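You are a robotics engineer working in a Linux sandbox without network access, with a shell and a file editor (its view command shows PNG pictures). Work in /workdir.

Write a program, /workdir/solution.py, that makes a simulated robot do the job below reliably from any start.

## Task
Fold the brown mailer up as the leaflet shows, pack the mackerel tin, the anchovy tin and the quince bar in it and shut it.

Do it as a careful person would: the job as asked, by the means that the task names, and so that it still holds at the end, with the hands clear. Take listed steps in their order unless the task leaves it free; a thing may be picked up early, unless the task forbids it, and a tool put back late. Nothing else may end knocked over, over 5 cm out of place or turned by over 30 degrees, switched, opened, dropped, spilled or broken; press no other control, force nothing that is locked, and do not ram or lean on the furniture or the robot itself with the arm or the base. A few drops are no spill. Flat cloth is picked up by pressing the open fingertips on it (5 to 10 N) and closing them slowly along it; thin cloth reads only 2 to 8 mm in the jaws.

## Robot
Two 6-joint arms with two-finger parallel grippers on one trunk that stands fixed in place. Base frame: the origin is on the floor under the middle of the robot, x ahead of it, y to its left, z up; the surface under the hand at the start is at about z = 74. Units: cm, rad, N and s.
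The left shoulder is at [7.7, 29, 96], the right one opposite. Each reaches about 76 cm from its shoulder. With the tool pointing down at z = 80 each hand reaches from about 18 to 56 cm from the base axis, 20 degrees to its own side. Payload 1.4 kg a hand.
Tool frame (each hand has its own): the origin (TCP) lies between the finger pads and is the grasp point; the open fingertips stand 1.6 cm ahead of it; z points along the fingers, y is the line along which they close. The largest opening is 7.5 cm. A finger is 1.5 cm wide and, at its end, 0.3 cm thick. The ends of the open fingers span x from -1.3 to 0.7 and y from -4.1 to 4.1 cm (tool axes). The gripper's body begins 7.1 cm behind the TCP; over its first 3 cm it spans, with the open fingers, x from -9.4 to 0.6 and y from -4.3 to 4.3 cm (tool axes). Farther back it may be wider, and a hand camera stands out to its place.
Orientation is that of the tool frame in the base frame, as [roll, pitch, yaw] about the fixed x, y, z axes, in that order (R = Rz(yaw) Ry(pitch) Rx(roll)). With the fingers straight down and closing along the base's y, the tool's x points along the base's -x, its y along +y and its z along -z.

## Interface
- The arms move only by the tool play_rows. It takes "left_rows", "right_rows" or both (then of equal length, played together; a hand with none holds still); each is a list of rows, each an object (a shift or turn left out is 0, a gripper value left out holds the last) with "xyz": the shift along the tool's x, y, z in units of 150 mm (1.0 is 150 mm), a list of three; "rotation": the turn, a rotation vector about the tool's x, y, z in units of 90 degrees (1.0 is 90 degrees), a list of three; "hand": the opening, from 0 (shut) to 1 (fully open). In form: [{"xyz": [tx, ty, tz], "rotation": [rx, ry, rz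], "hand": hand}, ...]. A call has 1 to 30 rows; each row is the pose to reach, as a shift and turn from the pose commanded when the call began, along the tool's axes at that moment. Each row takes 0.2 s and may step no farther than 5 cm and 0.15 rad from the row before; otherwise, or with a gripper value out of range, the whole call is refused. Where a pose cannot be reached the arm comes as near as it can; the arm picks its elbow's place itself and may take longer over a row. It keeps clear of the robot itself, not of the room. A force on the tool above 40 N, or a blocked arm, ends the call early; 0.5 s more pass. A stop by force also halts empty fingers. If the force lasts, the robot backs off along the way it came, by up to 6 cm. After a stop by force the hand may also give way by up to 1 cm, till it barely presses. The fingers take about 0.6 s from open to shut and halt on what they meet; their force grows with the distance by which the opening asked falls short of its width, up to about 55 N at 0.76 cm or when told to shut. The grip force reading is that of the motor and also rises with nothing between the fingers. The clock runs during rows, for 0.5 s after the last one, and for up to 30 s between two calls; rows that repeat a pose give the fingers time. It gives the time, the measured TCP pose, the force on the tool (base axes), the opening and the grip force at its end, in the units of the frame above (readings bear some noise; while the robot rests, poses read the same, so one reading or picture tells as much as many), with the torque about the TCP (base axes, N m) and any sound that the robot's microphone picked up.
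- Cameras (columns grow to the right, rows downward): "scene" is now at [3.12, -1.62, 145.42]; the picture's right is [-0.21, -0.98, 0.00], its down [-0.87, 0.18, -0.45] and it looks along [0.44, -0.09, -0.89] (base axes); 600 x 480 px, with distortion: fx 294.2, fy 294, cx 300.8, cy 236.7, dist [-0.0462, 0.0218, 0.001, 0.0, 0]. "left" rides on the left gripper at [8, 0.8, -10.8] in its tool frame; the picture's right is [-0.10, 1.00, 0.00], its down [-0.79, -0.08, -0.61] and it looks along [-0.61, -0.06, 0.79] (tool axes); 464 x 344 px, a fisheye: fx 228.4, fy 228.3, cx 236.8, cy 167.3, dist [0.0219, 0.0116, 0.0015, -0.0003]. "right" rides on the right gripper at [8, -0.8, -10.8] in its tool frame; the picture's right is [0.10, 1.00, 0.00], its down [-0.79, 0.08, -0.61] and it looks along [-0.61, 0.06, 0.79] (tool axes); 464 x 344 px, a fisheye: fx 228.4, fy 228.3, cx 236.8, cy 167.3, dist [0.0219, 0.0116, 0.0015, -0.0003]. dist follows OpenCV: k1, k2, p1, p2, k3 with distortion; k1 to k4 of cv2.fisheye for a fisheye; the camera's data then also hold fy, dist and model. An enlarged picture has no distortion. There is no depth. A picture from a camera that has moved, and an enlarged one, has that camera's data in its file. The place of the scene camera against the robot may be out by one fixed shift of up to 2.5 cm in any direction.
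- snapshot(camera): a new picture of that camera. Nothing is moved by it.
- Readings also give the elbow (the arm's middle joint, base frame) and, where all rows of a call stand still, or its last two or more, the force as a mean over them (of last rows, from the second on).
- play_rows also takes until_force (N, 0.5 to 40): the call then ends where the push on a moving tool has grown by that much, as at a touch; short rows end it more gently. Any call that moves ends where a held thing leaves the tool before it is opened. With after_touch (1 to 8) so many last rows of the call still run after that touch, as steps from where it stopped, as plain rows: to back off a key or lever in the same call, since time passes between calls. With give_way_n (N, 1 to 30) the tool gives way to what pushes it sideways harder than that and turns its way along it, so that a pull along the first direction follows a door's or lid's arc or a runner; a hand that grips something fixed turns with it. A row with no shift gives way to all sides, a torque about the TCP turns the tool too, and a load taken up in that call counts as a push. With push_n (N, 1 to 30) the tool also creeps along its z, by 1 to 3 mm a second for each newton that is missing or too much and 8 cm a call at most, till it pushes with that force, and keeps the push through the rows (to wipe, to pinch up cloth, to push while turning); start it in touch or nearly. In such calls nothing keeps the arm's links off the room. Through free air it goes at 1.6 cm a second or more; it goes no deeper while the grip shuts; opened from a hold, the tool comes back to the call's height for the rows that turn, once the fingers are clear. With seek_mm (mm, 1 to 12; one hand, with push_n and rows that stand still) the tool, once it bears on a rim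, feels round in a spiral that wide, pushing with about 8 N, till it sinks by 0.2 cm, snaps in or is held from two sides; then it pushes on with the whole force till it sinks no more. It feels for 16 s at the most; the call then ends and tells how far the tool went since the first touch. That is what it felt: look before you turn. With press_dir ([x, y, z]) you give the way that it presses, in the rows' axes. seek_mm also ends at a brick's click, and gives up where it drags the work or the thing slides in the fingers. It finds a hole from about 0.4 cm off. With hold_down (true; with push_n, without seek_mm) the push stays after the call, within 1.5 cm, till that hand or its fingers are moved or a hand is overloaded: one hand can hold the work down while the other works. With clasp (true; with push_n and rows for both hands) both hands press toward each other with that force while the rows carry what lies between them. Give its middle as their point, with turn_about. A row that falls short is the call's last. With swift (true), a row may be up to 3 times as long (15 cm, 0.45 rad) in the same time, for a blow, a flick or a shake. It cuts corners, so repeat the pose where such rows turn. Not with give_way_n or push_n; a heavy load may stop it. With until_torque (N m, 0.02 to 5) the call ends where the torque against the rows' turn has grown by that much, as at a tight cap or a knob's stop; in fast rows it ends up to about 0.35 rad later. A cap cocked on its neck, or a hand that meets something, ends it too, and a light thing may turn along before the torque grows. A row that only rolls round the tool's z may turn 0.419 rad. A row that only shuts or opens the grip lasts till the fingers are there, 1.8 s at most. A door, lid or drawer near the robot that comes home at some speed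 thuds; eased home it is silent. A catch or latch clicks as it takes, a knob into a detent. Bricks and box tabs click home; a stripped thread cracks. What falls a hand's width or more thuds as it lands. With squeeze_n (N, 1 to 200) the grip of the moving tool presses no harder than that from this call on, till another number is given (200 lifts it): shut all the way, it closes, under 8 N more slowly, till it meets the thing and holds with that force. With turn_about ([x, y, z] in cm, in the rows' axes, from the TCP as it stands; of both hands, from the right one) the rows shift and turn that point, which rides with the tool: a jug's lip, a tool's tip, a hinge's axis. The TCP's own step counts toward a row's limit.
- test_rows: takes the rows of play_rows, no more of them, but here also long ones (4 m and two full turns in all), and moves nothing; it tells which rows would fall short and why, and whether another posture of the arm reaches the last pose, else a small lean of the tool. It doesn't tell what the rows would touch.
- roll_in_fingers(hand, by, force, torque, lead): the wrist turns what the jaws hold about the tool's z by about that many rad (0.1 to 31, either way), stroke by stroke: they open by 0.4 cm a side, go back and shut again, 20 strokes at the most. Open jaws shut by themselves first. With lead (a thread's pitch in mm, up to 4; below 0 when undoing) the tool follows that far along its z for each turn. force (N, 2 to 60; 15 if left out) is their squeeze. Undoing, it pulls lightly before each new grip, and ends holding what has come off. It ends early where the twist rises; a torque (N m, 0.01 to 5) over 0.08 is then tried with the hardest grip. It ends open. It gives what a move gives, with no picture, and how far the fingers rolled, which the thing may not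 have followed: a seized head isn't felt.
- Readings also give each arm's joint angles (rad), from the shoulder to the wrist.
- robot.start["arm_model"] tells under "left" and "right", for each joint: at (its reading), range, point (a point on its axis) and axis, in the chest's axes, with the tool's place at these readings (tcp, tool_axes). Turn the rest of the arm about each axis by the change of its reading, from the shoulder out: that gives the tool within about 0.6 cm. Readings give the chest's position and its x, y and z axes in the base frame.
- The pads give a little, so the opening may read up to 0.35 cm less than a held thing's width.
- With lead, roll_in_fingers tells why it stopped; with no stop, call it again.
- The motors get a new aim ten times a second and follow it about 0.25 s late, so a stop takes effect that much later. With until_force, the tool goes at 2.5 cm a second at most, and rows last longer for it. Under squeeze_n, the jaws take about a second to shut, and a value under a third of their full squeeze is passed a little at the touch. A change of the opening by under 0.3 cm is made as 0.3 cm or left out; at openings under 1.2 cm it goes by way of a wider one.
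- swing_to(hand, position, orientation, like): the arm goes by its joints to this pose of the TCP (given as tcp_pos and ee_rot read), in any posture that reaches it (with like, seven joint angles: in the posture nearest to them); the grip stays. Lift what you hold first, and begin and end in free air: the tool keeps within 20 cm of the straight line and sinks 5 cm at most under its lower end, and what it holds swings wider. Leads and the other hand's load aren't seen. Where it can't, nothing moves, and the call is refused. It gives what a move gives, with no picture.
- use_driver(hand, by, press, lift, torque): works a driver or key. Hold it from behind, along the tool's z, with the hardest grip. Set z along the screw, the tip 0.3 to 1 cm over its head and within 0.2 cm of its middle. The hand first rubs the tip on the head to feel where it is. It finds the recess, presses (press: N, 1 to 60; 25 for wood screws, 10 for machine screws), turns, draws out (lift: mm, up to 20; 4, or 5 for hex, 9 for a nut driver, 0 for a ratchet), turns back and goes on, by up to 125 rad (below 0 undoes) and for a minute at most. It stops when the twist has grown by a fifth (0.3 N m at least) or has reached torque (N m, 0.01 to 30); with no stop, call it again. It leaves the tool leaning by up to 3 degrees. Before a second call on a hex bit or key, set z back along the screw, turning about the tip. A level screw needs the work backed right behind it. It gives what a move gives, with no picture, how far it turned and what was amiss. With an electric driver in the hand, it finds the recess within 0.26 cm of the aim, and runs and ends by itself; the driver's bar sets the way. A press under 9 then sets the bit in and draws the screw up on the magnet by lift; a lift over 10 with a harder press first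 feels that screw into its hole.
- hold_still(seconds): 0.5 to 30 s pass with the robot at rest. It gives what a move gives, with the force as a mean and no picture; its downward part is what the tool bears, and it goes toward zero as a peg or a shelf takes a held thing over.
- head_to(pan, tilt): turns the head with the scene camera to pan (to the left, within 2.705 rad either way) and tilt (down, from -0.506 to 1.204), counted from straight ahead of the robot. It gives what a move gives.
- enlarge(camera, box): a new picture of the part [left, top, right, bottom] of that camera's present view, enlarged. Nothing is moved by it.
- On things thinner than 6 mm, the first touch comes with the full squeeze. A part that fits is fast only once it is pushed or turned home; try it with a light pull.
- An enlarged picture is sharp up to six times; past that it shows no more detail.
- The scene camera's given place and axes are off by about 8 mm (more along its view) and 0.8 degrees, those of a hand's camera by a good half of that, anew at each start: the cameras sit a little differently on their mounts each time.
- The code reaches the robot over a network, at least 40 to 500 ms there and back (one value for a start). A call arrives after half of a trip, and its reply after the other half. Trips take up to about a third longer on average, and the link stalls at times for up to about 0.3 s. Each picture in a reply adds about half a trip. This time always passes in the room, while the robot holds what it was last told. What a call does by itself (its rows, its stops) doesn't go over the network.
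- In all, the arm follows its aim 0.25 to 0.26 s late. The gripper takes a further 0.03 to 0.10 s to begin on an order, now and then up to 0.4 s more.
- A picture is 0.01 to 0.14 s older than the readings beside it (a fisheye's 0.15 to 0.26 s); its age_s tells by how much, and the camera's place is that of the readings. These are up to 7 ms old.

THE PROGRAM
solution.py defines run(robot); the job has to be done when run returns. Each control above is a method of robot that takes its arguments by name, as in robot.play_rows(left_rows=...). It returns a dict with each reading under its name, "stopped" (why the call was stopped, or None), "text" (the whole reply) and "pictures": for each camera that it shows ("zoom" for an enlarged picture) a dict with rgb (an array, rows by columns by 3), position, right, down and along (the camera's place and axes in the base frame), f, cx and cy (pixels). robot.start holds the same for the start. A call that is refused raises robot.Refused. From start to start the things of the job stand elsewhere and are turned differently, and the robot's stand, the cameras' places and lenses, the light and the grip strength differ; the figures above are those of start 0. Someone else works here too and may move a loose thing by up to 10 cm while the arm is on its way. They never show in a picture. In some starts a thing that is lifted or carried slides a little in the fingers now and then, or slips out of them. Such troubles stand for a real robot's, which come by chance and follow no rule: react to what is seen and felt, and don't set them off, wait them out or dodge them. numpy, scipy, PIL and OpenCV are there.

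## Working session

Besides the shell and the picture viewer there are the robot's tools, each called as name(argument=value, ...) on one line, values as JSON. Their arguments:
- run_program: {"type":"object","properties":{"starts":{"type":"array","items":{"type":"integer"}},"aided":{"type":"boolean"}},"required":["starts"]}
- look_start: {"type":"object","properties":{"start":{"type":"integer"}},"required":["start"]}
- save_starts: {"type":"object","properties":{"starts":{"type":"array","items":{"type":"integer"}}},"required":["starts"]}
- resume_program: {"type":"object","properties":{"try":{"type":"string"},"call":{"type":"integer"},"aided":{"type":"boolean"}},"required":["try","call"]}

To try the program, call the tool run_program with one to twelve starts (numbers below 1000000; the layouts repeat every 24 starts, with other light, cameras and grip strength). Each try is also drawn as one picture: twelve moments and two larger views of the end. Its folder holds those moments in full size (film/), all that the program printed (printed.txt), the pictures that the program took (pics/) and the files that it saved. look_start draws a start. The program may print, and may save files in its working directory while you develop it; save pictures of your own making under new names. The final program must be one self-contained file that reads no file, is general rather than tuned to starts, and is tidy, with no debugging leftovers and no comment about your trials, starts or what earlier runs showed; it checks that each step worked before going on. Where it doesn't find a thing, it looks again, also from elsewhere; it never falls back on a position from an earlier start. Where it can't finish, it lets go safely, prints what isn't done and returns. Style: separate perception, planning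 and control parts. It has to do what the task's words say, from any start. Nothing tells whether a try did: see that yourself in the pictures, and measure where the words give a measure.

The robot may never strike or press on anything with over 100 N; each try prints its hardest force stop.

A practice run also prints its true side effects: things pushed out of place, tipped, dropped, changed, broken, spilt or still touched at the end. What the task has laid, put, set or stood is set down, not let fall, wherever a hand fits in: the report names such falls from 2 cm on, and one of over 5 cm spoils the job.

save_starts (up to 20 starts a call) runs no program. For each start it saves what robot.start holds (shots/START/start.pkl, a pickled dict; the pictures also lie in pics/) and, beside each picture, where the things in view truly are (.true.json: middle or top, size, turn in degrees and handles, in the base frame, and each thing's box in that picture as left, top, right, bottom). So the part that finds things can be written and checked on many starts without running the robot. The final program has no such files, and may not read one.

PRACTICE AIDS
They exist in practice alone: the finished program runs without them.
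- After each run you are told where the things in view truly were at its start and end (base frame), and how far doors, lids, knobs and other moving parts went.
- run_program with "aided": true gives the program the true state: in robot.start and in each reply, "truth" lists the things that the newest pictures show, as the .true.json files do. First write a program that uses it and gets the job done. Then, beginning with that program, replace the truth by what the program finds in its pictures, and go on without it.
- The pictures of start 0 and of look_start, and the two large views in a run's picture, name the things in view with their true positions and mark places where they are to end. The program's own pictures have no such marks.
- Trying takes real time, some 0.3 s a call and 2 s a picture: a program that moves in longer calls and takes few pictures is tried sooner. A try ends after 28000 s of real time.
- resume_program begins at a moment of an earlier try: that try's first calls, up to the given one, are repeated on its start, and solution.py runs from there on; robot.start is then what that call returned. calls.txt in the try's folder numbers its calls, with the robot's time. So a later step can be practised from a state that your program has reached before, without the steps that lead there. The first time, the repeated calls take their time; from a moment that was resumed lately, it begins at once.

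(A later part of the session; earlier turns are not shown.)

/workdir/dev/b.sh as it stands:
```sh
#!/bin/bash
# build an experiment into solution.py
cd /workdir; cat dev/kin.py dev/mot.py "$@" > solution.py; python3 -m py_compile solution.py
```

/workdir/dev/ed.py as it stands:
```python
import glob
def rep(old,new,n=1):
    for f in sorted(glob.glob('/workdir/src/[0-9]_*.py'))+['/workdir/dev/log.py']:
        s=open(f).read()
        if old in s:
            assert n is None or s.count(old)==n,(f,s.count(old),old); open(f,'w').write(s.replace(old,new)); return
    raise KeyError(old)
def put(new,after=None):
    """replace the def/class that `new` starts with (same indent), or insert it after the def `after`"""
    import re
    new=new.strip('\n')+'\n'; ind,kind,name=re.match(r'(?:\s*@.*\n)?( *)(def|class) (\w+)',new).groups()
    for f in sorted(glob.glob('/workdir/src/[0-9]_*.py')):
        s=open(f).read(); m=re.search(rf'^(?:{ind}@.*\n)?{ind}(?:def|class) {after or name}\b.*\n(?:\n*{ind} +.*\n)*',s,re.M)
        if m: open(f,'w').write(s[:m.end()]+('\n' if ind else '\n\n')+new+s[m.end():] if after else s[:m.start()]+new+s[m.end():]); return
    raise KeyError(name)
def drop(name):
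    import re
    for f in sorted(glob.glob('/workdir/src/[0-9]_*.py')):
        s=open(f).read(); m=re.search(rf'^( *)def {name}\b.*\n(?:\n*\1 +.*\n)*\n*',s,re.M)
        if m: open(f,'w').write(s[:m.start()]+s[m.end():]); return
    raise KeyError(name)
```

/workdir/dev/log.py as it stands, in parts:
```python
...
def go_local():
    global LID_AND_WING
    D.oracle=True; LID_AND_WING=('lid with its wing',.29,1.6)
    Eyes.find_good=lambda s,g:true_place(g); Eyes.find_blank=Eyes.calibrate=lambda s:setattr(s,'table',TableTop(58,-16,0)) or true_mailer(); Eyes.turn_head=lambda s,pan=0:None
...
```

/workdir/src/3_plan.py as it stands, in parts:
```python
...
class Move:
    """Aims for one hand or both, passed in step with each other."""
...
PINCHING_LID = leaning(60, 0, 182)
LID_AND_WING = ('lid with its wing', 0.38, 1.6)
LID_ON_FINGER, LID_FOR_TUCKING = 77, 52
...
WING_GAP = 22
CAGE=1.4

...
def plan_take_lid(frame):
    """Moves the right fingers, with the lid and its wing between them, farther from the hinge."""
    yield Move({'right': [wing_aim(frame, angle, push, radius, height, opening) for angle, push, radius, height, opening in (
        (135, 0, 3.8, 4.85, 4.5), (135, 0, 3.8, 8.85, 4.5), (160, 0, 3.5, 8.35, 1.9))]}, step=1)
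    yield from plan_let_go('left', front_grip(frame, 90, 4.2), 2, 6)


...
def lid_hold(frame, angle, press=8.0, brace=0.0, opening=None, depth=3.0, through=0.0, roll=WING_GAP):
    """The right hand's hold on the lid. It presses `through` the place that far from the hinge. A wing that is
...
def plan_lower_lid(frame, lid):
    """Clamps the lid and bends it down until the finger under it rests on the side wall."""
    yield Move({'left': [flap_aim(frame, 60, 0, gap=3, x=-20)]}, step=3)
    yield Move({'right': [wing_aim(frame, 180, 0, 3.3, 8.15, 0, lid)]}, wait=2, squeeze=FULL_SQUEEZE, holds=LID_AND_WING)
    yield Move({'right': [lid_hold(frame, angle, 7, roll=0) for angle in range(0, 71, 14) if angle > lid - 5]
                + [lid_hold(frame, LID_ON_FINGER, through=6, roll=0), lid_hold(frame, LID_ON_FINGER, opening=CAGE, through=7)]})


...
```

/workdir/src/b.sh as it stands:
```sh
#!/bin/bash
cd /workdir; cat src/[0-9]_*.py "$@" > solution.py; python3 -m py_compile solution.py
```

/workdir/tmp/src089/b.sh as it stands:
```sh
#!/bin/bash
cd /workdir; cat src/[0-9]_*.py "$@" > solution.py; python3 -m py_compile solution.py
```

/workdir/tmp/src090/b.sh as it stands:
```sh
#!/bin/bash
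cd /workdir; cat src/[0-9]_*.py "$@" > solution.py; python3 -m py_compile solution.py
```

```bash
cd /workdir && ./py - <<'EOF'
from ed import *
rep("(135, 0, 3.8, 4.85, 4.5), (135, 0, 3.8, 8.85, 4.5), (160, 0, 3.5, 8.35, 1.9))]}, step=1)","(135, 2, 3.8, 4.85, 4.5), (135, 2, 3.8, 8.85, 4.5), (160, 2.5, 3.8, 8.35, 1.9), (160, 0, 3.8, 8.35, 1.9))]}, step=1)")
rep("opening=CAGE, through=7)]})\n","opening=1.9, through=7)]})\n    yield Move({'right': [lid_hold(frame, LID_ON_FINGER, opening=0, through=7)]}, wait=4, squeeze=SQ, holds=LID_AND_WING)\n")
rep("CAGE=1.4","SQ=15")
rep("0.38, 1.6)","0.38, 2.2)"); rep(".29,1.6)",".29,2.2)")
EOF
sed -i 's/^    try: job.shut_lid(0); e=.*/    T=[]; cr=r.creases; r.creases=lambda:(T.append(r.angles()["right wing"]),cr())\n&/; s/ {e}"$/ {e}".replace(" max ",f" max {(np.array(T)>166).sum()*.02:.0f}s,{np.percentile(T,70):.0f},")/' tmp/f1.py
src/b.sh dev/log.py; export OMP_NUM_THREADS=1; time python3 tmp/f1.py "range(8)"; grep -v servo tmp/Lf0.txt | cut -c1-190 | tail -n +10
```

```text
0 of 8  max: 4s,142,36 4s,144,64 4s,141,120 0s,106,2 4s,145,55 4s,143,56 4s,142,91 4s,145,60
0 mu0.50 st19 off0.2,0.0,-0.4 lid 52 flap 14 max 4s,142,36 
1 mu0.43 st28 off0.1,-0.3,-0.1 lid 48 flap 33 max 4s,144,64 
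2 mu0.29 st19 off-0.1,-0.6,0.1 lid 48 flap 67 max 4s,141,120 
3 mu0.20 st18 off0.1,-0.1,-0.4 lid -2 flap 0 max 0s,106,2 the right fingers stand 0.27 cm apart, which does not fit th
4 mu0.67 st22 off0.4,0.2,-0.7 lid 50 flap 25 max 4s,145,55 
5 mu0.59 st26 off-0.1,0.1,-0.0 lid 48 flap 29 max 4s,143,56 
6 mu0.45 st20 off-0.6,-0.0,-0.0 lid 50 flap 52 max 4s,142,91 
7 mu0.49 st28 off-0.1,-0.2,-0.4 lid 52 flap 28 max 4s,145,60 
272 take_lid0 rw=140 |r 7.5,4.8,13.7 d1.5,0.6,-1.1 w1.93   
273 take_lid1 box 41.3,0.6,-81 rw=137 m:41.3,3.7,1.4,-171 a:41.2,-3.3,1.3,-174 q:41.4,4.4,3.3,9 |l -4.4,-6.6,9.6 w1.97   
274 lower_lid0 |l -18.8,-6.8,17.6   
275 lower_lid1 rw=178 |r 7.6,6.1,14.0 d0.4,0.1,-0.6 w0.3   
276 lower_lid2 box 40.9,0.7,-81 Ld=77 rw=130 |r 7.8,-0.1,7.9 w1.88   
   stop stopped in row 3 (x): the held thing left the tool
278 lower_lid3 Ld=83 rw=152 a:40.6,-3.2,1.2,-176 |r 7.9,-0.2,7.4 d0.3,-0.0,-0.6 w1.02   
280 reach_flap0 box 40.7,0.8,-82 |l -1.2,-9.6,12.2 d0.2,0.2,0.6   
281 push_flap0 |l -2.2,-11.3,9.0 d-1.0,-0.9,-0.8 |r 8.0,-0.2,7.4 d0.3,-0.2,-0.6 w0.91   
282 push_flap0 Tk=5 |l -1.8,-10.4,8.1 d-0.6,-1.0,-0.4 |r 8.1,-0.2,7.4 d0.3,-0.2,-0.6 w0.89   
283 push_flap0 |l -1.2,-9.7,8.0 |r 8.1,-0.2,7.4 d0.3,-0.2,-0.6 w0.88   
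284 push_flap0 Tk=9 |l -1.2,-9.7,7.6 d0.1,0.6,0.8 |r 8.1,-0.3,7.4 d0.4,-0.2,-0.6 w0.85   
285 push_flap0 Tk=16 |l -1.1,-9.6,7.2 d0.1,0.4,0.6 |r 8.2,-0.3,7.4 d0.4,-0.2,-0.6 w0.83   
286 push_flap0 Tk=26 |l -1.1,-9.5,6.6 |r 8.2,-0.3,7.4 d0.4,-0.2,-0.6 w0.81   
287 push_flap0 box 40.8,0.9,-84 Tk=36 |l -1.1,-9.2,6.1 |r 8.2,-0.3,7.4 d0.5,-0.2,-0.6 w0.79   
288 leave_flap0 Tk=17 |l -1.2,-10.7,10.9 d-0.2,-0.4,-0.6   
289 raise_lid0 box 40.9,2.2,-86 Ld=64 rw=145 m:41.2,5.3,1.3,-176 a:40.5,-1.7,1.2,-180 q:41.3,5.9,3.2,4 |r 8.3,5.4,4.5 d1.4,-1.2,-1.9 w0.93 |l 0.2,-6.7,18.2   
291 reach_flap0 |l -1.4,-7.4,16.7   
292 push_flap0 |l -2.1,-9.1,14.0 d-0.8,-0.9,-0.7 |r 8.4,5.3,4.2 d1.4,-1.4,-2.3 w0.99   
293 push_flap0 |l -1.7,-8.4,13.0 d-0.4,-0.6,-0.3 |r 8.4,5.2,4.1 d1.5,-1.5,-2.4 w1.0   
294 push_flap0 Ld=67 a:40.3,-1.7,1.2,180 |l -1.8,-8.3,11.9 d-0.6,0.1,-0.2 |r 8.4,5.2,4.0 d1.5,-1.6,-2.5 w1.02   
295 push_flap0 rw=142 |l -1.4,-7.7,11.4 |r 8.4,5.1,3.8 d1.5,-1.8,-2.7 w1.05   
296 push_flap0 Ld=71 |l -1.3,-7.5,10.5 d-0.1,0.7,0.4 |r 8.5,4.9,3.4 d1.5,-1.9,-3.1 w1.13   
297 push_flap0 Ld=75 Tk=20 rw=139 |l -1.2,-7.4,9.5 d-0.0,0.8,0.7 |r 8.6,4.8,2.8 d1.6,-2.1,-3.6 w1.23   
298 push_flap0 Ld=80 |l -1.0,-6.9,8.5 d0.2,1.2,1.1 |r 8.7,4.6,2.3 d1.8,-2.2,-4.2 w1.34   
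299 push_flap0 box 40.9,2.3,-88 Tk=16 |l -0.7,-3.8,8.4 d0.2,3.7,2.5 |r 8.6,4.5,2.2 d1.8,-2.5,-4.2 w1.31   
300 tuck_flap0 box 40.6,2.5,-90 Ld=76 rw=135 a:39.8,-1.3,1.2,176 |l -1.8,-2.1,10.1 d-1.1,2.3,0.3   
301 tuck_flap1 box 40.0,3.6,-96 Ld=82 m:40.8,6.6,1.3,176 a:38.8,-0.3,1.2,172 q:40.9,7.2,3.2,-4 |l 0.1,-0.5,9.9 d-0.8,3.9,3.3 |r 7.5,5.7,4.4 d1.0,-2.7,-2.1 w0.7   
302 press_lid_home0 box 40.3,4.1,-97 rw=133 a:39.1,0.2,1.2,171 |l -0.2,-3.2,12.4 |r 7.4,5.8,4.8 d0.5,-2.4,-1.7 w0.56   
303 press_lid_home1 |l -1.9,4.7,9.1   
304 press_lid_home2 m:41.1,7.1,1.3,176 q:41.2,7.7,3.2,-4 |l -2.2,4.5,6.7 d-0.4,-0.3,-0.5   
305 press_lid_home3 F=88 rw=99 |r 7.2,7.8,5.3 d0.2,-0.3,-1.2 w1.77 |l -2.2,4.6,6.7 d-0.5,-0.2,-0.5   
306 press_lid_home4 |r 7.8,-2.0,11.9   
307 press_lid_home5 Ld=88 Tk=11 |r 8.2,-1.8,6.8 d0.6,0.2,0.3 |l -2.2,4.6,6.5 d-0.6,-0.1,-0.2   
308 press_lid_home6 |l -5.1,3.9,11.9 d-0.0,-0.2,-0.7   
309 press_lid_home7 Ld=52 Tk=14 |r 11.0,-1.5,11.7 d-0.0,-0.2,-0.9   
   stop stopped in row 6 (x): the held thing left the tool
311 rest0 |l -36.0,-16.7,19.8 d-0.0,0.9,-0.2 |r 47.0,-7.9,19.4 d-0.5,0.1,-0.6   
real	1m10.465s
user	2m9.143s
sys	0m0.083s
```

```bash
cd /workdir && cp tmp/src094/*.py src/ && sed -i 's/\.29,2\.2)/.29,1.6)/' dev/log.py
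src/b.sh dev/log.py
```

```text
(no output)
```

run_program(starts=[97,99,100,101,102,104,105,107,108,110,115,117], aided=true)

```text
start 97: the program ran to its end; ended at 990 s after 533 calls; force stops 0; side effects: none; picture: runs/095_start97/film.png
truly, at the start (base frame, cm): brown mailer middle [54.9, -10.3, 74.1], turned 62.0 degrees; mackerel tin middle [49.3, 31.5, 75.0], turned -111.0 degrees; brown mailer inside top [54.6, -10.1, 74.3], turned 62.0 degrees; anchovy tin middle [51.0, 18.8, 74.9], turned 150.0 degrees; quince bar middle [39.9, -63.6, 74.9], turned 80.0 degrees; brown mailer tuck flap middle [30.2, 2.8, 74.1], turned to -0.0 degrees (shut 90.0, open 0.0); brown mailer left back ear middle [40.5, -17.3, 74.1], turned to 0.0 degrees (shut 90.0, open 0.0); brown mailer left lid wing middle [32.6, -11.6, 74.1], turned to 0.0 degrees (shut 90.0, open 0.0); brown mailer right lid wing middle [43.5, 8.8, 74.1], turned to 0.0 degrees (shut 90.0, open 0.0); brown mailer lid middle [38.2, -1.4, 74.1], turned to 0.0 degrees (shut 90.0, open 0.0); brown mailer left wall top middle [46.9, -25.3, 74.1], turned to 0.0 degrees (shut 90.0, open 0.0); brown mailer left inner wall middle [45.3, -28.4, 74.1], turned to 0.0 degrees (shut 90.0, open 0.0); brown mailer left outer wall middle [48.6, -22.2, 74.1], turned to 0.0 degrees (shut 90.0, open 0.0); brown mailer back wall middle [46.5, -5.8, 74.1], turned to -0.0 degrees (shut 90.0, open 0.0); brown mailer right back ear middle [52.6, 5.4, 74.1], turned to 0.0 degrees (shut 90.0, open 0.0); brown mailer left front ear middle [57.2, -26.1, 74.1], turned to -0.0 degrees (shut 90.0, open 0.0)
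truly, at the end (base frame, cm): brown mailer middle [46.4, 1.5, 74.1], turned -94.0 degrees; brown mailer left wall top middle [47.1, 11.5, 80.5], turned to 80.1 degrees (shut 90.0, open 0.0); brown mailer left outer wall middle [47.1, 11.8, 77.3], turned to 89.6 degrees (shut 90.0, open 0.0); brown mailer right wall top middle [45.8, -8.5, 80.5], turned to 80.3 degrees (shut 90.0, open 0.0); brown mailer left inner wall middle [47.0, 11.1, 77.5], turned to 99.1 degrees (shut 90.0, open 0.0); brown mailer left lid wing middle [47.0, 10.5, 77.9], turned to 95.5 degrees (shut 90.0, open 0.0); brown mailer right outer wall middle [45.8, -8.8, 77.3], turned to 89.6 degrees (shut 90.0, open 0.0); brown mailer right inner wall middle [45.8, -8.1, 77.5], turned to 98.9 degrees (shut 90.0, open 0.0); brown mailer right lid wing middle [45.9, -7.1, 77.9], turned to 103.3 degrees (shut 90.0, open 0.0)
truly, parts that move: brown mailer tuck flap turns from 90 (shut) to 0 (open) degrees: -0 at the start, -2.4 to 119.4 on the way, 88.1 at the end; brown mailer left back ear turns from 90 (shut) to 0 (open) degrees: 0 at the start, -31.6 to 172 on the way, 89.6 at the end; brown mailer left lid wing turns from 90 (shut) to 0 (open) degrees: 0 at the start, 0 to 172 on the way, 95.5 at the end; brown mailer right lid wing turns from 90 (shut) to 0 (open) degrees: 0 at the start, 0 to 172 on the way, 103.3 at the end; brown mailer lid turns from 90 (shut) to 0 (open) degrees: 0 at the start, -10.2 to 91.5 on the way, 91.5 at the end; brown mailer left wall top turns from 90 (shut) to 0 (open) degrees: 0 at the start, 0 to 99.4 on the way, 80.1 at the end; brown mailer left inner wall turns from 90 (shut) to 0 (open) degrees: 0 at the start, 0 to 109.6 on the way, 99.1 at the end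; brown mailer left outer wall turns from 90 (shut) to 0 (open) degrees: 0 at the start, 0 to 90.4 on the way, 89.6 at the end
533 The mailer is folded, packed and shut.

start 99: the program ran to its end; ended at 372 s after 275 calls; force stops 0; side effects: none; picture: runs/095_start99/film.png
truly, at the start (base frame, cm): brown mailer middle [43.4, -6.8, 74.1], turned -1.0 degrees; mackerel tin middle [50.6, 42.0, 75.0], turned 24.0 degrees; brown mailer inside top [43.4, -6.4, 74.3], turned -1.0 degrees; anchovy tin middle [36.6, 34.1, 74.9], turned 171.0 degrees; quince bar middle [49.2, -32.1, 74.9], turned -57.0 degrees; brown mailer left lid wing middle [32.3, 12.5, 74.1], turned to 0.0 degrees (shut 90.0, open 0.0); brown mailer left outer wall middle [29.9, -6.5, 74.1], turned to -0.0 degrees (shut 90.0, open 0.0); brown mailer left wall top middle [26.4, -6.4, 74.1], turned to 0.0 degrees (shut 90.0, open 0.0); brown mailer left front ear middle [30.3, -15.9, 74.1], turned to -0.0 degrees (shut 90.0, open 0.0); brown mailer left inner wall middle [22.9, -6.3, 74.1], turned to 0.0 degrees (shut 90.0, open 0.0); brown mailer left back ear middle [30.7, 2.9, 74.1], turned to 0.0 degrees (shut 90.0, open 0.0); brown mailer front wall middle [43.1, -16.4, 74.1], turned to 0.0 degrees (shut 90.0, open 0.0); brown mailer lid middle [43.8, 12.1, 74.1], turned to 0.0 degrees (shut 90.0, open 0.0); brown mailer tuck flap middle [44.1, 21.1, 74.1], turned to -0.0 degrees (shut 90.0, open 0.0); brown mailer back wall middle [43.6, 2.7, 74.1], turned to -0.0 degrees (shut 90.0, open 0.0); brown mailer right outer wall middle [56.9, -7.2, 74.1], turned to 0.0 degrees (shut 90.0, open 0.0)
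truly, at the end (base frame, cm): brown mailer middle [39.0, 0.3, 74.1], turned -90.0 degrees; mackerel tin middle [50.6, 42.0, 75.0], turned 24.0 degrees; brown mailer inside top [39.4, 0.3, 74.3], turned -90.0 degrees; anchovy tin middle [37.6, 44.1, 74.9], turned -156.0 degrees; quince bar middle [50.6, -38.4, 74.9], turned -11.0 degrees; brown mailer left inner wall middle [39.1, 20.7, 74.2], turned to 0.0 degrees (shut 90.0, open 0.0); brown mailer right inner wall middle [38.9, -20.1, 74.2], turned to -0.0 degrees (shut 90.0, open 0.0); brown mailer left front ear middle [31.9, 13.2, 77.1], turned to -8.8 degrees (shut 90.0, open 0.0); brown mailer left wall top middle [39.1, 17.3, 74.2], turned to 0.0 degrees (shut 90.0, open 0.0); brown mailer right front ear middle [31.8, -12.5, 77.1], turned to -8.8 degrees (shut 90.0, open 0.0); brown mailer right wall top middle [38.9, -16.7, 74.2], turned to 0.0 degrees (shut 90.0, open 0.0); brown mailer left outer wall middle [39.1, 13.8, 74.2], turned to 0.0 degrees (shut 90.0, open 0.0); brown mailer right outer wall middle [38.9, -13.2, 74.2], turned to 0.1 degrees (shut 90.0, open 0.0); brown mailer left lid wing middle [48.9, 11.8, 86.4], turned to 0.0 degrees (shut 90.0, open 0.0); brown mailer right lid wing middle [48.8, -11.3, 86.4], turned to 0.1 degrees (shut 90.0, open 0.0); brown mailer left back ear middle [47.1, 13.0, 76.9], turned to -16.5 degrees (shut 90.0, open 0.0)
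truly, parts that move: brown mailer left lid wing turns from 90 (shut) to 0 (open) degrees: 0 at the start, 0 to 0.1 on the way, 0 at the end; brown mailer left outer wall turns from 90 (shut) to 0 (open) degrees: -0 at the start, -0 to 1.5 on the way, 0 at the end; brown mailer left wall top turns from 90 (shut) to 0 (open) degrees: 0 at the start, -0.1 to 0.1 on the way, 0 at the end; brown mailer left front ear turns from 90 (shut) to 0 (open) degrees: -0 at the start, -30.4 to 0.1 on the way, -8.8 at the end; brown mailer left inner wall turns from 90 (shut) to 0 (open) degrees: 0 at the start, 0 to 0.1 on the way, 0 at the end; brown mailer left back ear turns from 90 (shut) to 0 (open) degrees: 0 at the start, -31.1 to 0.3 on the way, -16.5 at the end; brown mailer front wall turns from 90 (shut) to 0 (open) degrees: 0 at the start, 0 to 149.9 on the way, 84.1 at the end; brown mailer lid turns from 90 (shut) to 0 (open) degrees: 0 at the start, -8.8 to 10 on the way, -0.8 at the end
195 Trying to raise the front wall: the left fingers stand 0.0 cm apart, which does not fit the front wall.
253 Trying to turn the box: the mailer is not to be seen in any shape that it should have.
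258 Trying to turn the box: the mailer is not to be seen in any shape that it should have.
263 Trying to turn the box: the mailer is not to be seen in any shape that it should have.
268 Trying to turn the box: the mailer is not to be seen in any shape that it should have.
273 Trying to turn the box: the mailer is not to be seen in any shape that it should have.
273 Stopped: could not turn the box. Not done: folding the mailer, packing the goods, shutting the lid.

start 100: the program ran to its end; ended at 766 s after 411 calls; force stops 0; side effects: none; picture: runs/095_start100/film.png
truly, at the start (base frame, cm): brown mailer middle [41.0, 2.1, 74.1], turned -90.0 degrees; mackerel tin middle [31.1, 48.3, 75.0], turned -151.0 degrees; brown mailer inside top [41.4, 2.1, 74.3], turned -90.0 degrees; anchovy tin middle [63.3, 25.9, 74.9], turned 11.0 degrees; quince bar middle [45.6, -37.4, 74.9], turned 110.0 degrees; brown mailer right front ear middle [31.6, -10.7, 74.1], turned to -0.0 degrees (shut 90.0, open 0.0); brown mailer front wall middle [31.5, 2.1, 74.1], turned to 0.0 degrees (shut 90.0, open 0.0); brown mailer right outer wall middle [41.0, -11.4, 74.1], turned to 0.0 degrees (shut 90.0, open 0.0); brown mailer right wall top middle [41.0, -14.9, 74.1], turned to 0.0 degrees (shut 90.0, open 0.0); brown mailer left front ear middle [31.7, 15.0, 74.1], turned to -0.0 degrees (shut 90.0, open 0.0); brown mailer right inner wall middle [41.0, -18.3, 74.1], turned to 0.0 degrees (shut 90.0, open 0.0); brown mailer left outer wall middle [41.1, 15.6, 74.1], turned to 0.0 degrees (shut 90.0, open 0.0); brown mailer left wall top middle [41.1, 19.1, 74.1], turned to 0.0 degrees (shut 90.0, open 0.0); brown mailer left inner wall middle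 [41.1, 22.5, 74.1], turned to 0.0 degrees (shut 90.0, open 0.0); brown mailer right back ear middle [50.4, -10.8, 74.1], turned to 0.0 degrees (shut 90.0, open 0.0); brown mailer back wall middle [50.6, 2.1, 74.1], turned to -0.0 degrees (shut 90.0, open 0.0)
truly, at the end (base frame, cm): brown mailer middle [43.2, -0.2, 74.1], turned -88.0 degrees; brown mailer left wall top middle [42.8, 9.8, 80.5], turned to 80.4 degrees (shut 90.0, open 0.0); brown mailer right wall top middle [43.6, -10.3, 80.5], turned to 80.2 degrees (shut 90.0, open 0.0); brown mailer left outer wall middle [42.8, 10.1, 77.3], turned to 89.6 degrees (shut 90.0, open 0.0); brown mailer right outer wall middle [43.6, -10.6, 77.3], turned to 89.6 degrees (shut 90.0, open 0.0); brown mailer left inner wall middle [42.9, 9.4, 77.5], turned to 98.8 degrees (shut 90.0, open 0.0); brown mailer right inner wall middle [43.6, -9.9, 77.5], turned to 99.0 degrees (shut 90.0, open 0.0); brown mailer left lid wing middle [42.9, 8.7, 77.9], turned to 95.3 degrees (shut 90.0, open 0.0); brown mailer right lid wing middle [43.6, -8.9, 77.9], turned to 103.3 degrees (shut 90.0, open 0.0)
truly, parts that move: brown mailer right front ear turns from 90 (shut) to 0 (open) degrees: -0 at the start, -29.9 to 172 on the way, 89.6 at the end; brown mailer front wall turns from 90 (shut) to 0 (open) degrees: 0 at the start, 0 to 149.7 on the way, 89.3 at the end; brown mailer right outer wall turns from 90 (shut) to 0 (open) degrees: 0 at the start, 0 to 90.4 on the way, 89.6 at the end; brown mailer right wall top turns from 90 (shut) to 0 (open) degrees: 0 at the start, 0 to 98.9 on the way, 80.2 at the end; brown mailer left front ear turns from 90 (shut) to 0 (open) degrees: -0 at the start, -29.9 to 167.9 on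 the way, 89.6 at the end; brown mailer right inner wall turns from 90 (shut) to 0 (open) degrees: 0 at the start, 0 to 110.8 on the way, 99 at the end; brown mailer left outer wall turns from 90 (shut) to 0 (open) degrees: 0 at the start, 0 to 90.4 on the way, 89.6 at the end; brown mailer left wall top turns from 90 (shut) to 0 (open) degrees: 0 at the start, 0 to 99.2 on the way, 80.4 at the end
411 The mailer is folded, packed and shut.

start 101: the program ran to its end; ended at 817 s after 446 calls; force stops 0; side effects: none; picture: runs/095_start101/film.png
truly, at the start (base frame, cm): brown mailer middle [39.7, -11.9, 74.1], turned -98.0 degrees; mackerel tin middle [59.6, 15.2, 75.0], turned -54.0 degrees; brown mailer inside top [40.1, -11.9, 74.3], turned -98.0 degrees; anchovy tin middle [41.6, 21.6, 74.9], turned -57.0 degrees; quince bar middle [48.9, -50.0, 74.9], turned 161.0 degrees; brown mailer right wall top middle [37.4, -28.7, 74.1], turned to 0.0 degrees (shut 90.0, open 0.0); brown mailer right outer wall middle [37.9, -25.2, 74.1], turned to 0.0 degrees (shut 90.0, open 0.0); brown mailer right inner wall middle [36.9, -32.1, 74.1], turned to 0.0 degrees (shut 90.0, open 0.0); brown mailer left front ear middle [32.2, 2.2, 74.1], turned to -0.0 degrees (shut 90.0, open 0.0); brown mailer right front ear middle [28.6, -23.3, 74.1], turned to -0.0 degrees (shut 90.0, open 0.0); brown mailer left wall top middle [42.1, 4.9, 74.1], turned to 0.0 degrees (shut 90.0, open 0.0); brown mailer left inner wall middle [42.6, 8.3, 74.1], turned to 0.0 degrees (shut 90.0, open 0.0); brown mailer left outer wall middle [41.6, 1.5, 74.1], turned to 0.0 degrees (shut 90.0, open 0.0); brown mailer right back ear middle [47.3, -25.9, 74.1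], turned to 0.0 degrees (shut 90.0, open 0.0); brown mailer front wall middle [30.3, -10.6, 74.1], turned to 0.0 degrees (shut 90.0, open 0.0); brown mailer back wall middle [49.2, -13.2, 74.1], turned to -0.0 degrees (shut 90.0, open 0.0)
truly, at the end (base frame, cm): brown mailer middle [42.2, -0.5, 74.1], turned -87.0 degrees; brown mailer left wall top middle [41.7, 9.5, 80.5], turned to 81.8 degrees (shut 90.0, open 0.0); brown mailer right wall top middle [42.8, -10.5, 80.5], turned to 80.6 degrees (shut 90.0, open 0.0); brown mailer left outer wall middle [41.7, 9.8, 77.3], turned to 89.6 degrees (shut 90.0, open 0.0); brown mailer left inner wall middle [41.7, 9.1, 77.4], turned to 97.4 degrees (shut 90.0, open 0.0); brown mailer right outer wall middle [42.8, -10.8, 77.3], turned to 89.6 degrees (shut 90.0, open 0.0); brown mailer left lid wing middle [41.8, 8.5, 77.9], turned to 95.3 degrees (shut 90.0, open 0.0); brown mailer right inner wall middle [42.7, -10.1, 77.5], turned to 98.7 degrees (shut 90.0, open 0.0); brown mailer right lid wing middle [42.7, -9.2, 77.9], turned to 103.3 degrees (shut 90.0, open 0.0)
truly, parts that move: brown mailer right wall top turns from 90 (shut) to 0 (open) degrees: 0 at the start, 0 to 99 on the way, 80.6 at the end; brown mailer right outer wall turns from 90 (shut) to 0 (open) degrees: 0 at the start, 0 to 90.4 on the way, 89.6 at the end; brown mailer right inner wall turns from 90 (shut) to 0 (open) degrees: 0 at the start, 0 to 110.9 on the way, 98.7 at the end; brown mailer left front ear turns from 90 (shut) to 0 (open) degrees: -0 at the start, -28.9 to 169.8 on the way, 89.6 at the end; brown mailer right front ear turns from 90 (shut) to 0 (open) degrees: -0 at the start, -28.9 to 172 on the way, 89.6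 at the end; brown mailer left wall top turns from 90 (shut) to 0 (open) degrees: 0 at the start, -0.1 to 99.3 on the way, 81.8 at the end; brown mailer left inner wall turns from 90 (shut) to 0 (open) degrees: 0 at the start, 0 to 99.7 on the way, 97.4 at the end; brown mailer left outer wall turns from 90 (shut) to 0 (open) degrees: 0 at the start, 0 to 90.4 on the way, 89.6 at the end
446 The mailer is folded, packed and shut.

start 102: the program ran to its end; ended at 851 s after 475 calls; force stops 0; side effects: none; picture: runs/095_start102/film.png
truly, at the start (base frame, cm): brown mailer middle [38.2, 3.1, 74.1], turned -98.0 degrees; mackerel tin middle [32.7, 39.7, 75.0], turned 178.0 degrees; brown mailer inside top [38.6, 3.0, 74.3], turned -98.0 degrees; anchovy tin middle [62.4, 24.8, 74.9], turned -158.0 degrees; quince bar middle [32.4, -32.6, 74.9], turned -61.0 degrees; brown mailer right front ear middle [27.2, -8.5, 74.1], turned to -0.0 degrees (shut 90.0, open 0.0); brown mailer left front ear middle [30.6, 17.0, 74.1], turned to -0.0 degrees (shut 90.0, open 0.0); brown mailer left wall top middle [40.5, 19.9, 74.1], turned to 0.0 degrees (shut 90.0, open 0.0); brown mailer front wall middle [28.8, 4.3, 74.1], turned to 0.0 degrees (shut 90.0, open 0.0); brown mailer left inner wall middle [40.9, 23.3, 74.1], turned to 0.0 degrees (shut 90.0, open 0.0); brown mailer left outer wall middle [40.0, 16.4, 74.1], turned to 0.0 degrees (shut 90.0, open 0.0); brown mailer right outer wall middle [36.5, -10.3, 74.1], turned to 0.0 degrees (shut 90.0, open 0.0); brown mailer right wall top middle [36.0, -13.8, 74.1], turned to 0.0 degrees (shut 90.0, open 0.0); brown mailer right inner wall middle [35.6, -17.2, 74.1], turned to 0.0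 degrees (shut 90.0, open 0.0); brown mailer left back ear middle [49.3, 14.6, 74.1], turned to 0.0 degrees (shut 90.0, open 0.0); brown mailer right back ear middle [45.9, -10.9, 74.1], turned to 0.0 degrees (shut 90.0, open 0.0)
truly, at the end (base frame, cm): brown mailer middle [43.0, 0.8, 74.1], turned -86.0 degrees; brown mailer left wall top middle [42.3, 10.8, 80.5], turned to 80.6 degrees (shut 90.0, open 0.0); brown mailer right wall top middle [43.6, -9.2, 80.5], turned to 80.6 degrees (shut 90.0, open 0.0); brown mailer left outer wall middle [42.3, 11.1, 77.3], turned to 89.6 degrees (shut 90.0, open 0.0); brown mailer left inner wall middle [42.3, 10.4, 77.5], turned to 98.7 degrees (shut 90.0, open 0.0); brown mailer right outer wall middle [43.6, -9.5, 77.3], turned to 89.6 degrees (shut 90.0, open 0.0); brown mailer left lid wing middle [42.4, 9.7, 77.9], turned to 95.4 degrees (shut 90.0, open 0.0); brown mailer right inner wall middle [43.6, -8.8, 77.5], turned to 98.7 degrees (shut 90.0, open 0.0); brown mailer right lid wing middle [43.5, -7.9, 77.9], turned to 103.3 degrees (shut 90.0, open 0.0)
truly, parts that move: brown mailer right front ear turns from 90 (shut) to 0 (open) degrees: -0 at the start, -28.2 to 172 on the way, 89.6 at the end; brown mailer left front ear turns from 90 (shut) to 0 (open) degrees: -0 at the start, -28.2 to 166.6 on the way, 89.6 at the end; brown mailer left wall top turns from 90 (shut) to 0 (open) degrees: 0 at the start, 0 to 99.2 on the way, 80.6 at the end; brown mailer front wall turns from 90 (shut) to 0 (open) degrees: 0 at the start, 0 to 149.1 on the way, 89.3 at the end; brown mailer left inner wall turns from 90 (shut) to 0 (open) degrees: 0 at the start, 0 to 100.8 on the way, 98.7 at the end; brown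 mailer left outer wall turns from 90 (shut) to 0 (open) degrees: 0 at the start, 0 to 90.4 on the way, 89.6 at the end; brown mailer right outer wall turns from 90 (shut) to 0 (open) degrees: 0 at the start, -0.1 to 90.4 on the way, 89.6 at the end; brown mailer right wall top turns from 90 (shut) to 0 (open) degrees: 0 at the start, -6.2 to 99.1 on the way, 80.6 at the end
383 Trying to pack the quince bar: the right fingers stand 0.0 cm apart, which does not fit the quince bar.
475 The mailer is folded, packed and shut.

start 104: the program ran to its end; ended at 845 s after 429 calls; force stops 0; side effects: none; picture: runs/095_start104/film.png
truly, at the start (base frame, cm): brown mailer middle [44.0, 5.7, 74.1], turned -47.0 degrees; mackerel tin middle [52.9, 52.7, 75.0], turned -80.0 degrees; brown mailer inside top [44.3, 5.9, 74.3], turned -47.0 degrees; anchovy tin middle [65.7, 40.0, 74.9], turned 6.0 degrees; quince bar middle [58.4, -36.2, 74.9], turned 4.0 degrees; brown mailer front wall middle [37.0, -0.8, 74.1], turned to 0.0 degrees (shut 90.0, open 0.0); brown mailer right front ear middle [45.9, -10.2, 74.1], turned to -0.0 degrees (shut 90.0, open 0.0); brown mailer left front ear middle [28.4, 8.6, 74.1], turned to -0.0 degrees (shut 90.0, open 0.0); brown mailer right outer wall middle [53.2, -4.2, 74.1], turned to 0.0 degrees (shut 90.0, open 0.0); brown mailer right wall top middle [55.6, -6.8, 74.1], turned to 0.0 degrees (shut 90.0, open 0.0); brown mailer left outer wall middle [34.8, 15.5, 74.1], turned to 0.0 degrees (shut 90.0, open 0.0); brown mailer right inner wall middle [57.9, -9.3, 74.1], turned to 0.0 degrees (shut 90.0, open 0.0); brown mailer left wall top middle [32.4, 18.1, 74.1], turned to 0.0 degrees (shut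 90.0, open 0.0); brown mailer back wall middle [51.0, 12.2, 74.1], turned to -0.0 degrees (shut 90.0, open 0.0); brown mailer left inner wall middle [30.1, 20.6, 74.1], turned to 0.0 degrees (shut 90.0, open 0.0); brown mailer right back ear middle [59.7, 2.7, 74.1], turned to 0.0 degrees (shut 90.0, open 0.0)
truly, at the end (base frame, cm): brown mailer left wall top middle [40.2, 9.9, 80.5], turned to 80.1 degrees (shut 90.0, open 0.0); brown mailer left outer wall middle [40.1, 10.2, 77.3], turned to 89.6 degrees (shut 90.0, open 0.0); brown mailer right wall top middle [42.5, -10.0, 80.5], turned to 80.5 degrees (shut 90.0, open 0.0); brown mailer left inner wall middle [40.2, 9.5, 77.5], turned to 99.2 degrees (shut 90.0, open 0.0); brown mailer left lid wing middle [40.3, 8.8, 77.9], turned to 95.6 degrees (shut 90.0, open 0.0); brown mailer right outer wall middle [42.5, -10.3, 77.3], turned to 89.6 degrees (shut 90.0, open 0.0); brown mailer right inner wall middle [42.5, -9.6, 77.5], turned to 98.8 degrees (shut 90.0, open 0.0); brown mailer right lid wing middle [42.3, -8.7, 77.9], turned to 103.3 degrees (shut 90.0, open 0.0)
truly, parts that move: brown mailer front wall turns from 90 (shut) to 0 (open) degrees: 0 at the start, -0.2 to 150.2 on the way, 89.2 at the end; brown mailer right front ear turns from 90 (shut) to 0 (open) degrees: -0 at the start, -31.7 to 172 on the way, 89.6 at the end; brown mailer left front ear turns from 90 (shut) to 0 (open) degrees: -0 at the start, -31.7 to 169.1 on the way, 89.6 at the end; brown mailer right outer wall turns from 90 (shut) to 0 (open) degrees: 0 at the start, -0.7 to 90.4 on the way, 89.6 at the end; brown mailer right wall top turns from 90 (shut) to 0 (open) degrees: 0 at the start, 0 to 98.6 on the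 way, 80.5 at the end; brown mailer left outer wall turns from 90 (shut) to 0 (open) degrees: 0 at the start, 0 to 90.4 on the way, 89.6 at the end; brown mailer right inner wall turns from 90 (shut) to 0 (open) degrees: 0 at the start, -0.1 to 110.3 on the way, 98.8 at the end; brown mailer left wall top turns from 90 (shut) to 0 (open) degrees: 0 at the start, 0 to 98.9 on the way, 80.1 at the end
129 Trying to raise the front wall: the left fingers stand 0.0 cm apart, which does not fit the front wall.
429 The mailer is folded, packed and shut.

start 105: the program ran to its end; ended at 998 s after 502 calls; force stops 0; side effects: none; picture: runs/095_start105/film.png
truly, at the start (base frame, cm): brown mailer middle [51.2, -0.8, 74.1], turned 128.0 degrees; mackerel tin middle [74.0, 9.0, 75.0], turned -155.0 degrees; brown mailer inside top [50.9, -1.1, 74.3], turned 128.0 degrees; anchovy tin middle [46.6, 27.8, 74.9], turned 113.0 degrees; quince bar middle [52.6, -44.1, 74.9], turned 29.0 degrees; brown mailer right inner wall middle [38.6, 15.2, 74.1], turned to 0.0 degrees (shut 90.0, open 0.0); brown mailer right wall top middle [40.7, 12.5, 74.1], turned to 0.0 degrees (shut 90.0, open 0.0); brown mailer right back ear middle [35.9, 3.4, 74.1], turned to 0.0 degrees (shut 90.0, open 0.0); brown mailer tuck flap middle [29.3, -18.1, 74.1], turned to -0.0 degrees (shut 90.0, open 0.0); brown mailer right outer wall middle [42.9, 9.8, 74.1], turned to 0.0 degrees (shut 90.0, open 0.0); brown mailer lid middle [36.4, -12.6, 74.1], turned to -0.0 degrees (shut 90.0, open 0.0); brown mailer right lid wing middle [29.1, -3.6, 74.1], turned to 0.0 degrees (shut 90.0, open 0.0); brown mailer left lid wing middle [43.4, -21.7, 74.1], turned to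 0.0 degrees (shut 90.0, open 0.0); brown mailer right front ear middle [50.7, 15.1, 74.1], turned to -0.0 degrees (shut 90.0, open 0.0); brown mailer back wall middle [43.7, -6.7, 74.1], turned to -0.0 degrees (shut 90.0, open 0.0); brown mailer left back ear middle [51.8, -16.8, 74.1], turned to 0.0 degrees (shut 90.0, open 0.0)
truly, at the end (base frame, cm): brown mailer middle [43.2, 0.6, 74.1], turned -87.0 degrees; brown mailer left wall top middle [42.7, 10.6, 80.5], turned to 81.0 degrees (shut 90.0, open 0.0); brown mailer right wall top middle [43.6, -9.5, 80.5], turned to 84.3 degrees (shut 90.0, open 0.0); brown mailer left outer wall middle [42.7, 10.9, 77.3], turned to 89.6 degrees (shut 90.0, open 0.0); brown mailer left inner wall middle [42.7, 10.2, 77.5], turned to 98.2 degrees (shut 90.0, open 0.0); brown mailer right outer wall middle [43.6, -9.8, 77.3], turned to 89.6 degrees (shut 90.0, open 0.0); brown mailer left lid wing middle [42.8, 9.5, 77.9], turned to 95.6 degrees (shut 90.0, open 0.0); brown mailer right inner wall middle [43.6, -9.1, 77.4], turned to 95.1 degrees (shut 90.0, open 0.0); brown mailer right lid wing middle [43.5, -8.1, 77.9], turned to 103.3 degrees (shut 90.0, open 0.0)
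truly, parts that move: brown mailer right inner wall turns from 90 (shut) to 0 (open) degrees: 0 at the start, 0 to 97 on the way, 95.1 at the end; brown mailer right wall top turns from 90 (shut) to 0 (open) degrees: 0 at the start, 0 to 99.1 on the way, 84.3 at the end; brown mailer right back ear turns from 90 (shut) to 0 (open) degrees: 0 at the start, -31.5 to 169.3 on the way, 89.6 at the end; brown mailer tuck flap turns from 90 (shut) to 0 (open) degrees: -0 at the start, -2.5 to 118.5 on the way, 88.6 at the end; brown mailer right outer wall turns from 90 (shut) to 0 (open) degrees: 0 at the start, -1.1 to 90.4 on the way, 89.6 at the end; brown mailer lid turns from 90 (shut) to 0 (open) degrees: -0 at the start, -10.4 to 91 on the way, 91 at the end; brown mailer right lid wing turns from 90 (shut) to 0 (open) degrees: 0 at the start, 0 to 172 on the way, 103.3 at the end; brown mailer left lid wing turns from 90 (shut) to 0 (open) degrees: 0 at the start, 0 to 172 on the way, 95.6 at the end
362 Trying to pack the mackerel tin: the left fingers stand 0.08 cm apart, which does not fit the mackerel tin.
502 The mailer is folded, packed and shut.

start 107: the program ran to its end; ended at 751 s after 445 calls; force stops 0; side effects: none; picture: runs/095_start107/film.png
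truly, at the start (base frame, cm): brown mailer middle [48.5, 2.8, 74.1], turned -147.0 degrees; mackerel tin middle [49.8, 32.2, 75.0], turned 148.0 degrees; brown mailer inside top [48.8, 2.5, 74.3], turned -147.0 degrees; anchovy tin middle [64.1, 35.8, 74.9], turned 128.0 degrees; quince bar middle [40.0, -20.4, 74.9], turned 61.0 degrees; brown mailer right inner wall middle [31.4, -8.2, 74.1], turned to 0.0 degrees (shut 90.0, open 0.0); brown mailer right wall top middle [34.3, -6.4, 74.1], turned to 0.0 degrees (shut 90.0, open 0.0); brown mailer right outer wall middle [37.2, -4.5, 74.1], turned to 0.0 degrees (shut 90.0, open 0.0); brown mailer right back ear middle [42.8, -12.0, 74.1], turned to 0.0 degrees (shut 90.0, open 0.0); brown mailer right front ear middle [32.6, 3.8, 74.1], turned to -0.0 degrees (shut 90.0, open 0.0); brown mailer right lid wing middle [49.2, -19.4, 74.1], turned to 0.0 degrees (shut 90.0, open 0.0); brown mailer back wall middle [53.7, -5.2, 74.1], turned to -0.0 degrees (shut 90.0, open 0.0); brown mailer front wall middle [43.4, 10.8, 74.1], turned to 0.0 degrees (shut 90.0, open 0.0); brown mailer lid middle [58.8, -13.1, 74.1], turned to 0.0 degrees (shut 90.0, open 0.0); brown mailer left outer wall middle [59.9, 10.2, 74.1], turned to 0.0 degrees (shut 90.0, open 0.0); brown mailer tuck flap middle [63.7, -20.7, 74.1], turned to -0.0 degrees (shut 90.0, open 0.0)
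truly, at the end (base frame, cm): brown mailer middle [43.1, 0.6, 74.1], turned -87.0 degrees; brown mailer left wall top middle [42.6, 10.6, 80.5], turned to 80.9 degrees (shut 90.0, open 0.0); brown mailer right wall top middle [43.5, -9.4, 80.5], turned to 80.6 degrees (shut 90.0, open 0.0); brown mailer left outer wall middle [42.6, 10.9, 77.3], turned to 89.6 degrees (shut 90.0, open 0.0); brown mailer left inner wall middle [42.6, 10.2, 77.5], turned to 98.4 degrees (shut 90.0, open 0.0); brown mailer right outer wall middle [43.6, -9.7, 77.3], turned to 89.6 degrees (shut 90.0, open 0.0); brown mailer left lid wing middle [42.6, 9.6, 77.9], turned to 95.3 degrees (shut 90.0, open 0.0); brown mailer right inner wall middle [43.5, -9.0, 77.5], turned to 98.6 degrees (shut 90.0, open 0.0); brown mailer right lid wing middle [43.5, -8.0, 77.9], turned to 103.3 degrees (shut 90.0, open 0.0)
truly, parts that move: brown mailer right inner wall turns from 90 (shut) to 0 (open) degrees: 0 at the start, 0 to 110.2 on the way, 98.6 at the end; brown mailer right wall top turns from 90 (shut) to 0 (open) degrees: 0 at the start, -0.1 to 99 on the way, 80.6 at the end; brown mailer right outer wall turns from 90 (shut) to 0 (open) degrees: 0 at the start, -0.4 to 90.4 on the way, 89.6 at the end; brown mailer right back ear turns from 90 (shut) to 0 (open) degrees: 0 at the start, -32.2 to 172 on the way, 89.6 at the end; brown mailer right front ear turns from 90 (shut) to 0 (open) degrees: -0 at the start, -30.2 to 172 on the way, 89.6 at the end; brown mailer right lid wing turns from 90 (shut) to 0 (open) degrees: 0 at the start, 0 to 172 on the way, 103.3 at the end; brown mailer back wall turns from 90 (shut) to 0 (open) degrees: -0 at the start, -0 to 150.4 on the way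, 91.1 at the end; brown mailer front wall turns from 90 (shut) to 0 (open) degrees: 0 at the start, -0.3 to 149.8 on the way, 89.2 at the end
156 Trying to raise the front wall: the left fingers stand 0.0 cm apart, which does not fit the front wall.
445 The mailer is folded, packed and shut.

start 108: the program ran to its end; ended at 892 s after 491 calls; force stops 0; side effects: none; picture: runs/095_start108/film.png
truly, at the start (base frame, cm): brown mailer middle [50.1, -8.7, 74.1], turned 9.0 degrees; mackerel tin middle [61.2, 24.7, 75.0], turned 82.0 degrees; brown mailer inside top [50.1, -8.3, 74.3], turned 9.0 degrees; anchovy tin middle [37.5, 37.8, 74.9], turned 178.0 degrees; quince bar middle [40.0, -42.1, 74.9], turned -79.0 degrees; brown mailer left inner wall middle [30.0, -12.0, 74.1], turned to 0.0 degrees (shut 90.0, open 0.0); brown mailer left wall top middle [33.4, -11.4, 74.1], turned to 0.0 degrees (shut 90.0, open 0.0); brown mailer left outer wall middle [36.8, -10.9, 74.1], turned to 0.0 degrees (shut 90.0, open 0.0); brown mailer left back ear middle [35.9, -1.5, 74.1], turned to 0.0 degrees (shut 90.0, open 0.0); brown mailer left front ear middle [38.9, -20.1, 74.1], turned to -0.0 degrees (shut 90.0, open 0.0); brown mailer left lid wing middle [35.7, 8.2, 74.1], turned to 0.0 degrees (shut 90.0, open 0.0); brown mailer tuck flap middle [45.6, 18.9, 74.1], turned to -0.0 degrees (shut 90.0, open 0.0); brown mailer lid middle [47.1, 10.0, 74.1], turned to 0.0 degrees (shut 90.0, open 0.0); brown mailer back wall middle [48.6, 0.7, 74.1], turned to -0.0 degrees (shut 90.0, open 0.0); brown mailer front wall middle [51.6, -18.1, 74.1], turned to 0.0 degrees (shut 90.0, open 0.0); brown mailer right lid wing middle [58.5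, 12.0, 74.1], turned to 0.0 degrees (shut 90.0, open 0.0)
truly, at the end (base frame, cm): brown mailer middle [44.8, 1.3, 74.1], turned -87.0 degrees; brown mailer left wall top middle [44.3, 11.3, 80.5], turned to 80.9 degrees (shut 90.0, open 0.0); brown mailer left outer wall middle [44.3, 11.6, 77.3], turned to 89.6 degrees (shut 90.0, open 0.0); brown mailer left inner wall middle [44.3, 10.9, 77.5], turned to 98.4 degrees (shut 90.0, open 0.0); brown mailer left lid wing middle [44.4, 10.2, 77.9], turned to 95.1 degrees (shut 90.0, open 0.0); brown mailer right wall top middle [45.3, -8.7, 80.5], turned to 81.5 degrees (shut 90.0, open 0.0); brown mailer right outer wall middle [45.3, -9.1, 77.3], turned to 89.6 degrees (shut 90.0, open 0.0); brown mailer right inner wall middle [45.3, -8.4, 77.4], turned to 97.7 degrees (shut 90.0, open 0.0); brown mailer right lid wing middle [45.2, -7.4, 77.9], turned to 103.3 degrees (shut 90.0, open 0.0)
truly, parts that move: brown mailer left inner wall turns from 90 (shut) to 0 (open) degrees: 0 at the start, 0 to 101.6 on the way, 98.4 at the end; brown mailer left wall top turns from 90 (shut) to 0 (open) degrees: 0 at the start, 0 to 99.1 on the way, 80.9 at the end; brown mailer left outer wall turns from 90 (shut) to 0 (open) degrees: 0 at the start, 0 to 90.4 on the way, 89.6 at the end; brown mailer left back ear turns from 90 (shut) to 0 (open) degrees: 0 at the start, -33.3 to 172 on the way, 89.6 at the end; brown mailer left front ear turns from 90 (shut) to 0 (open) degrees: -0 at the start, -33 to 168.4 on the way, 89.6 at the end; brown mailer left lid wing turns from 90 (shut) to 0 (open) degrees: 0 at the start, 0 to 172 on the way, 95.1 at the end; brown mailer tuck flap turns from 90 (shut) to 0 (open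) degrees: -0 at the start, -2.2 to 118.6 on the way, 88.1 at the end; brown mailer lid turns from 90 (shut) to 0 (open) degrees: 0 at the start, -10.3 to 91.5 on the way, 91.5 at the end
491 The mailer is folded, packed and shut.

start 110: the program ran to its end; ended at 885 s after 437 calls; force stops 0; side effects: none; picture: runs/095_start110/film.png
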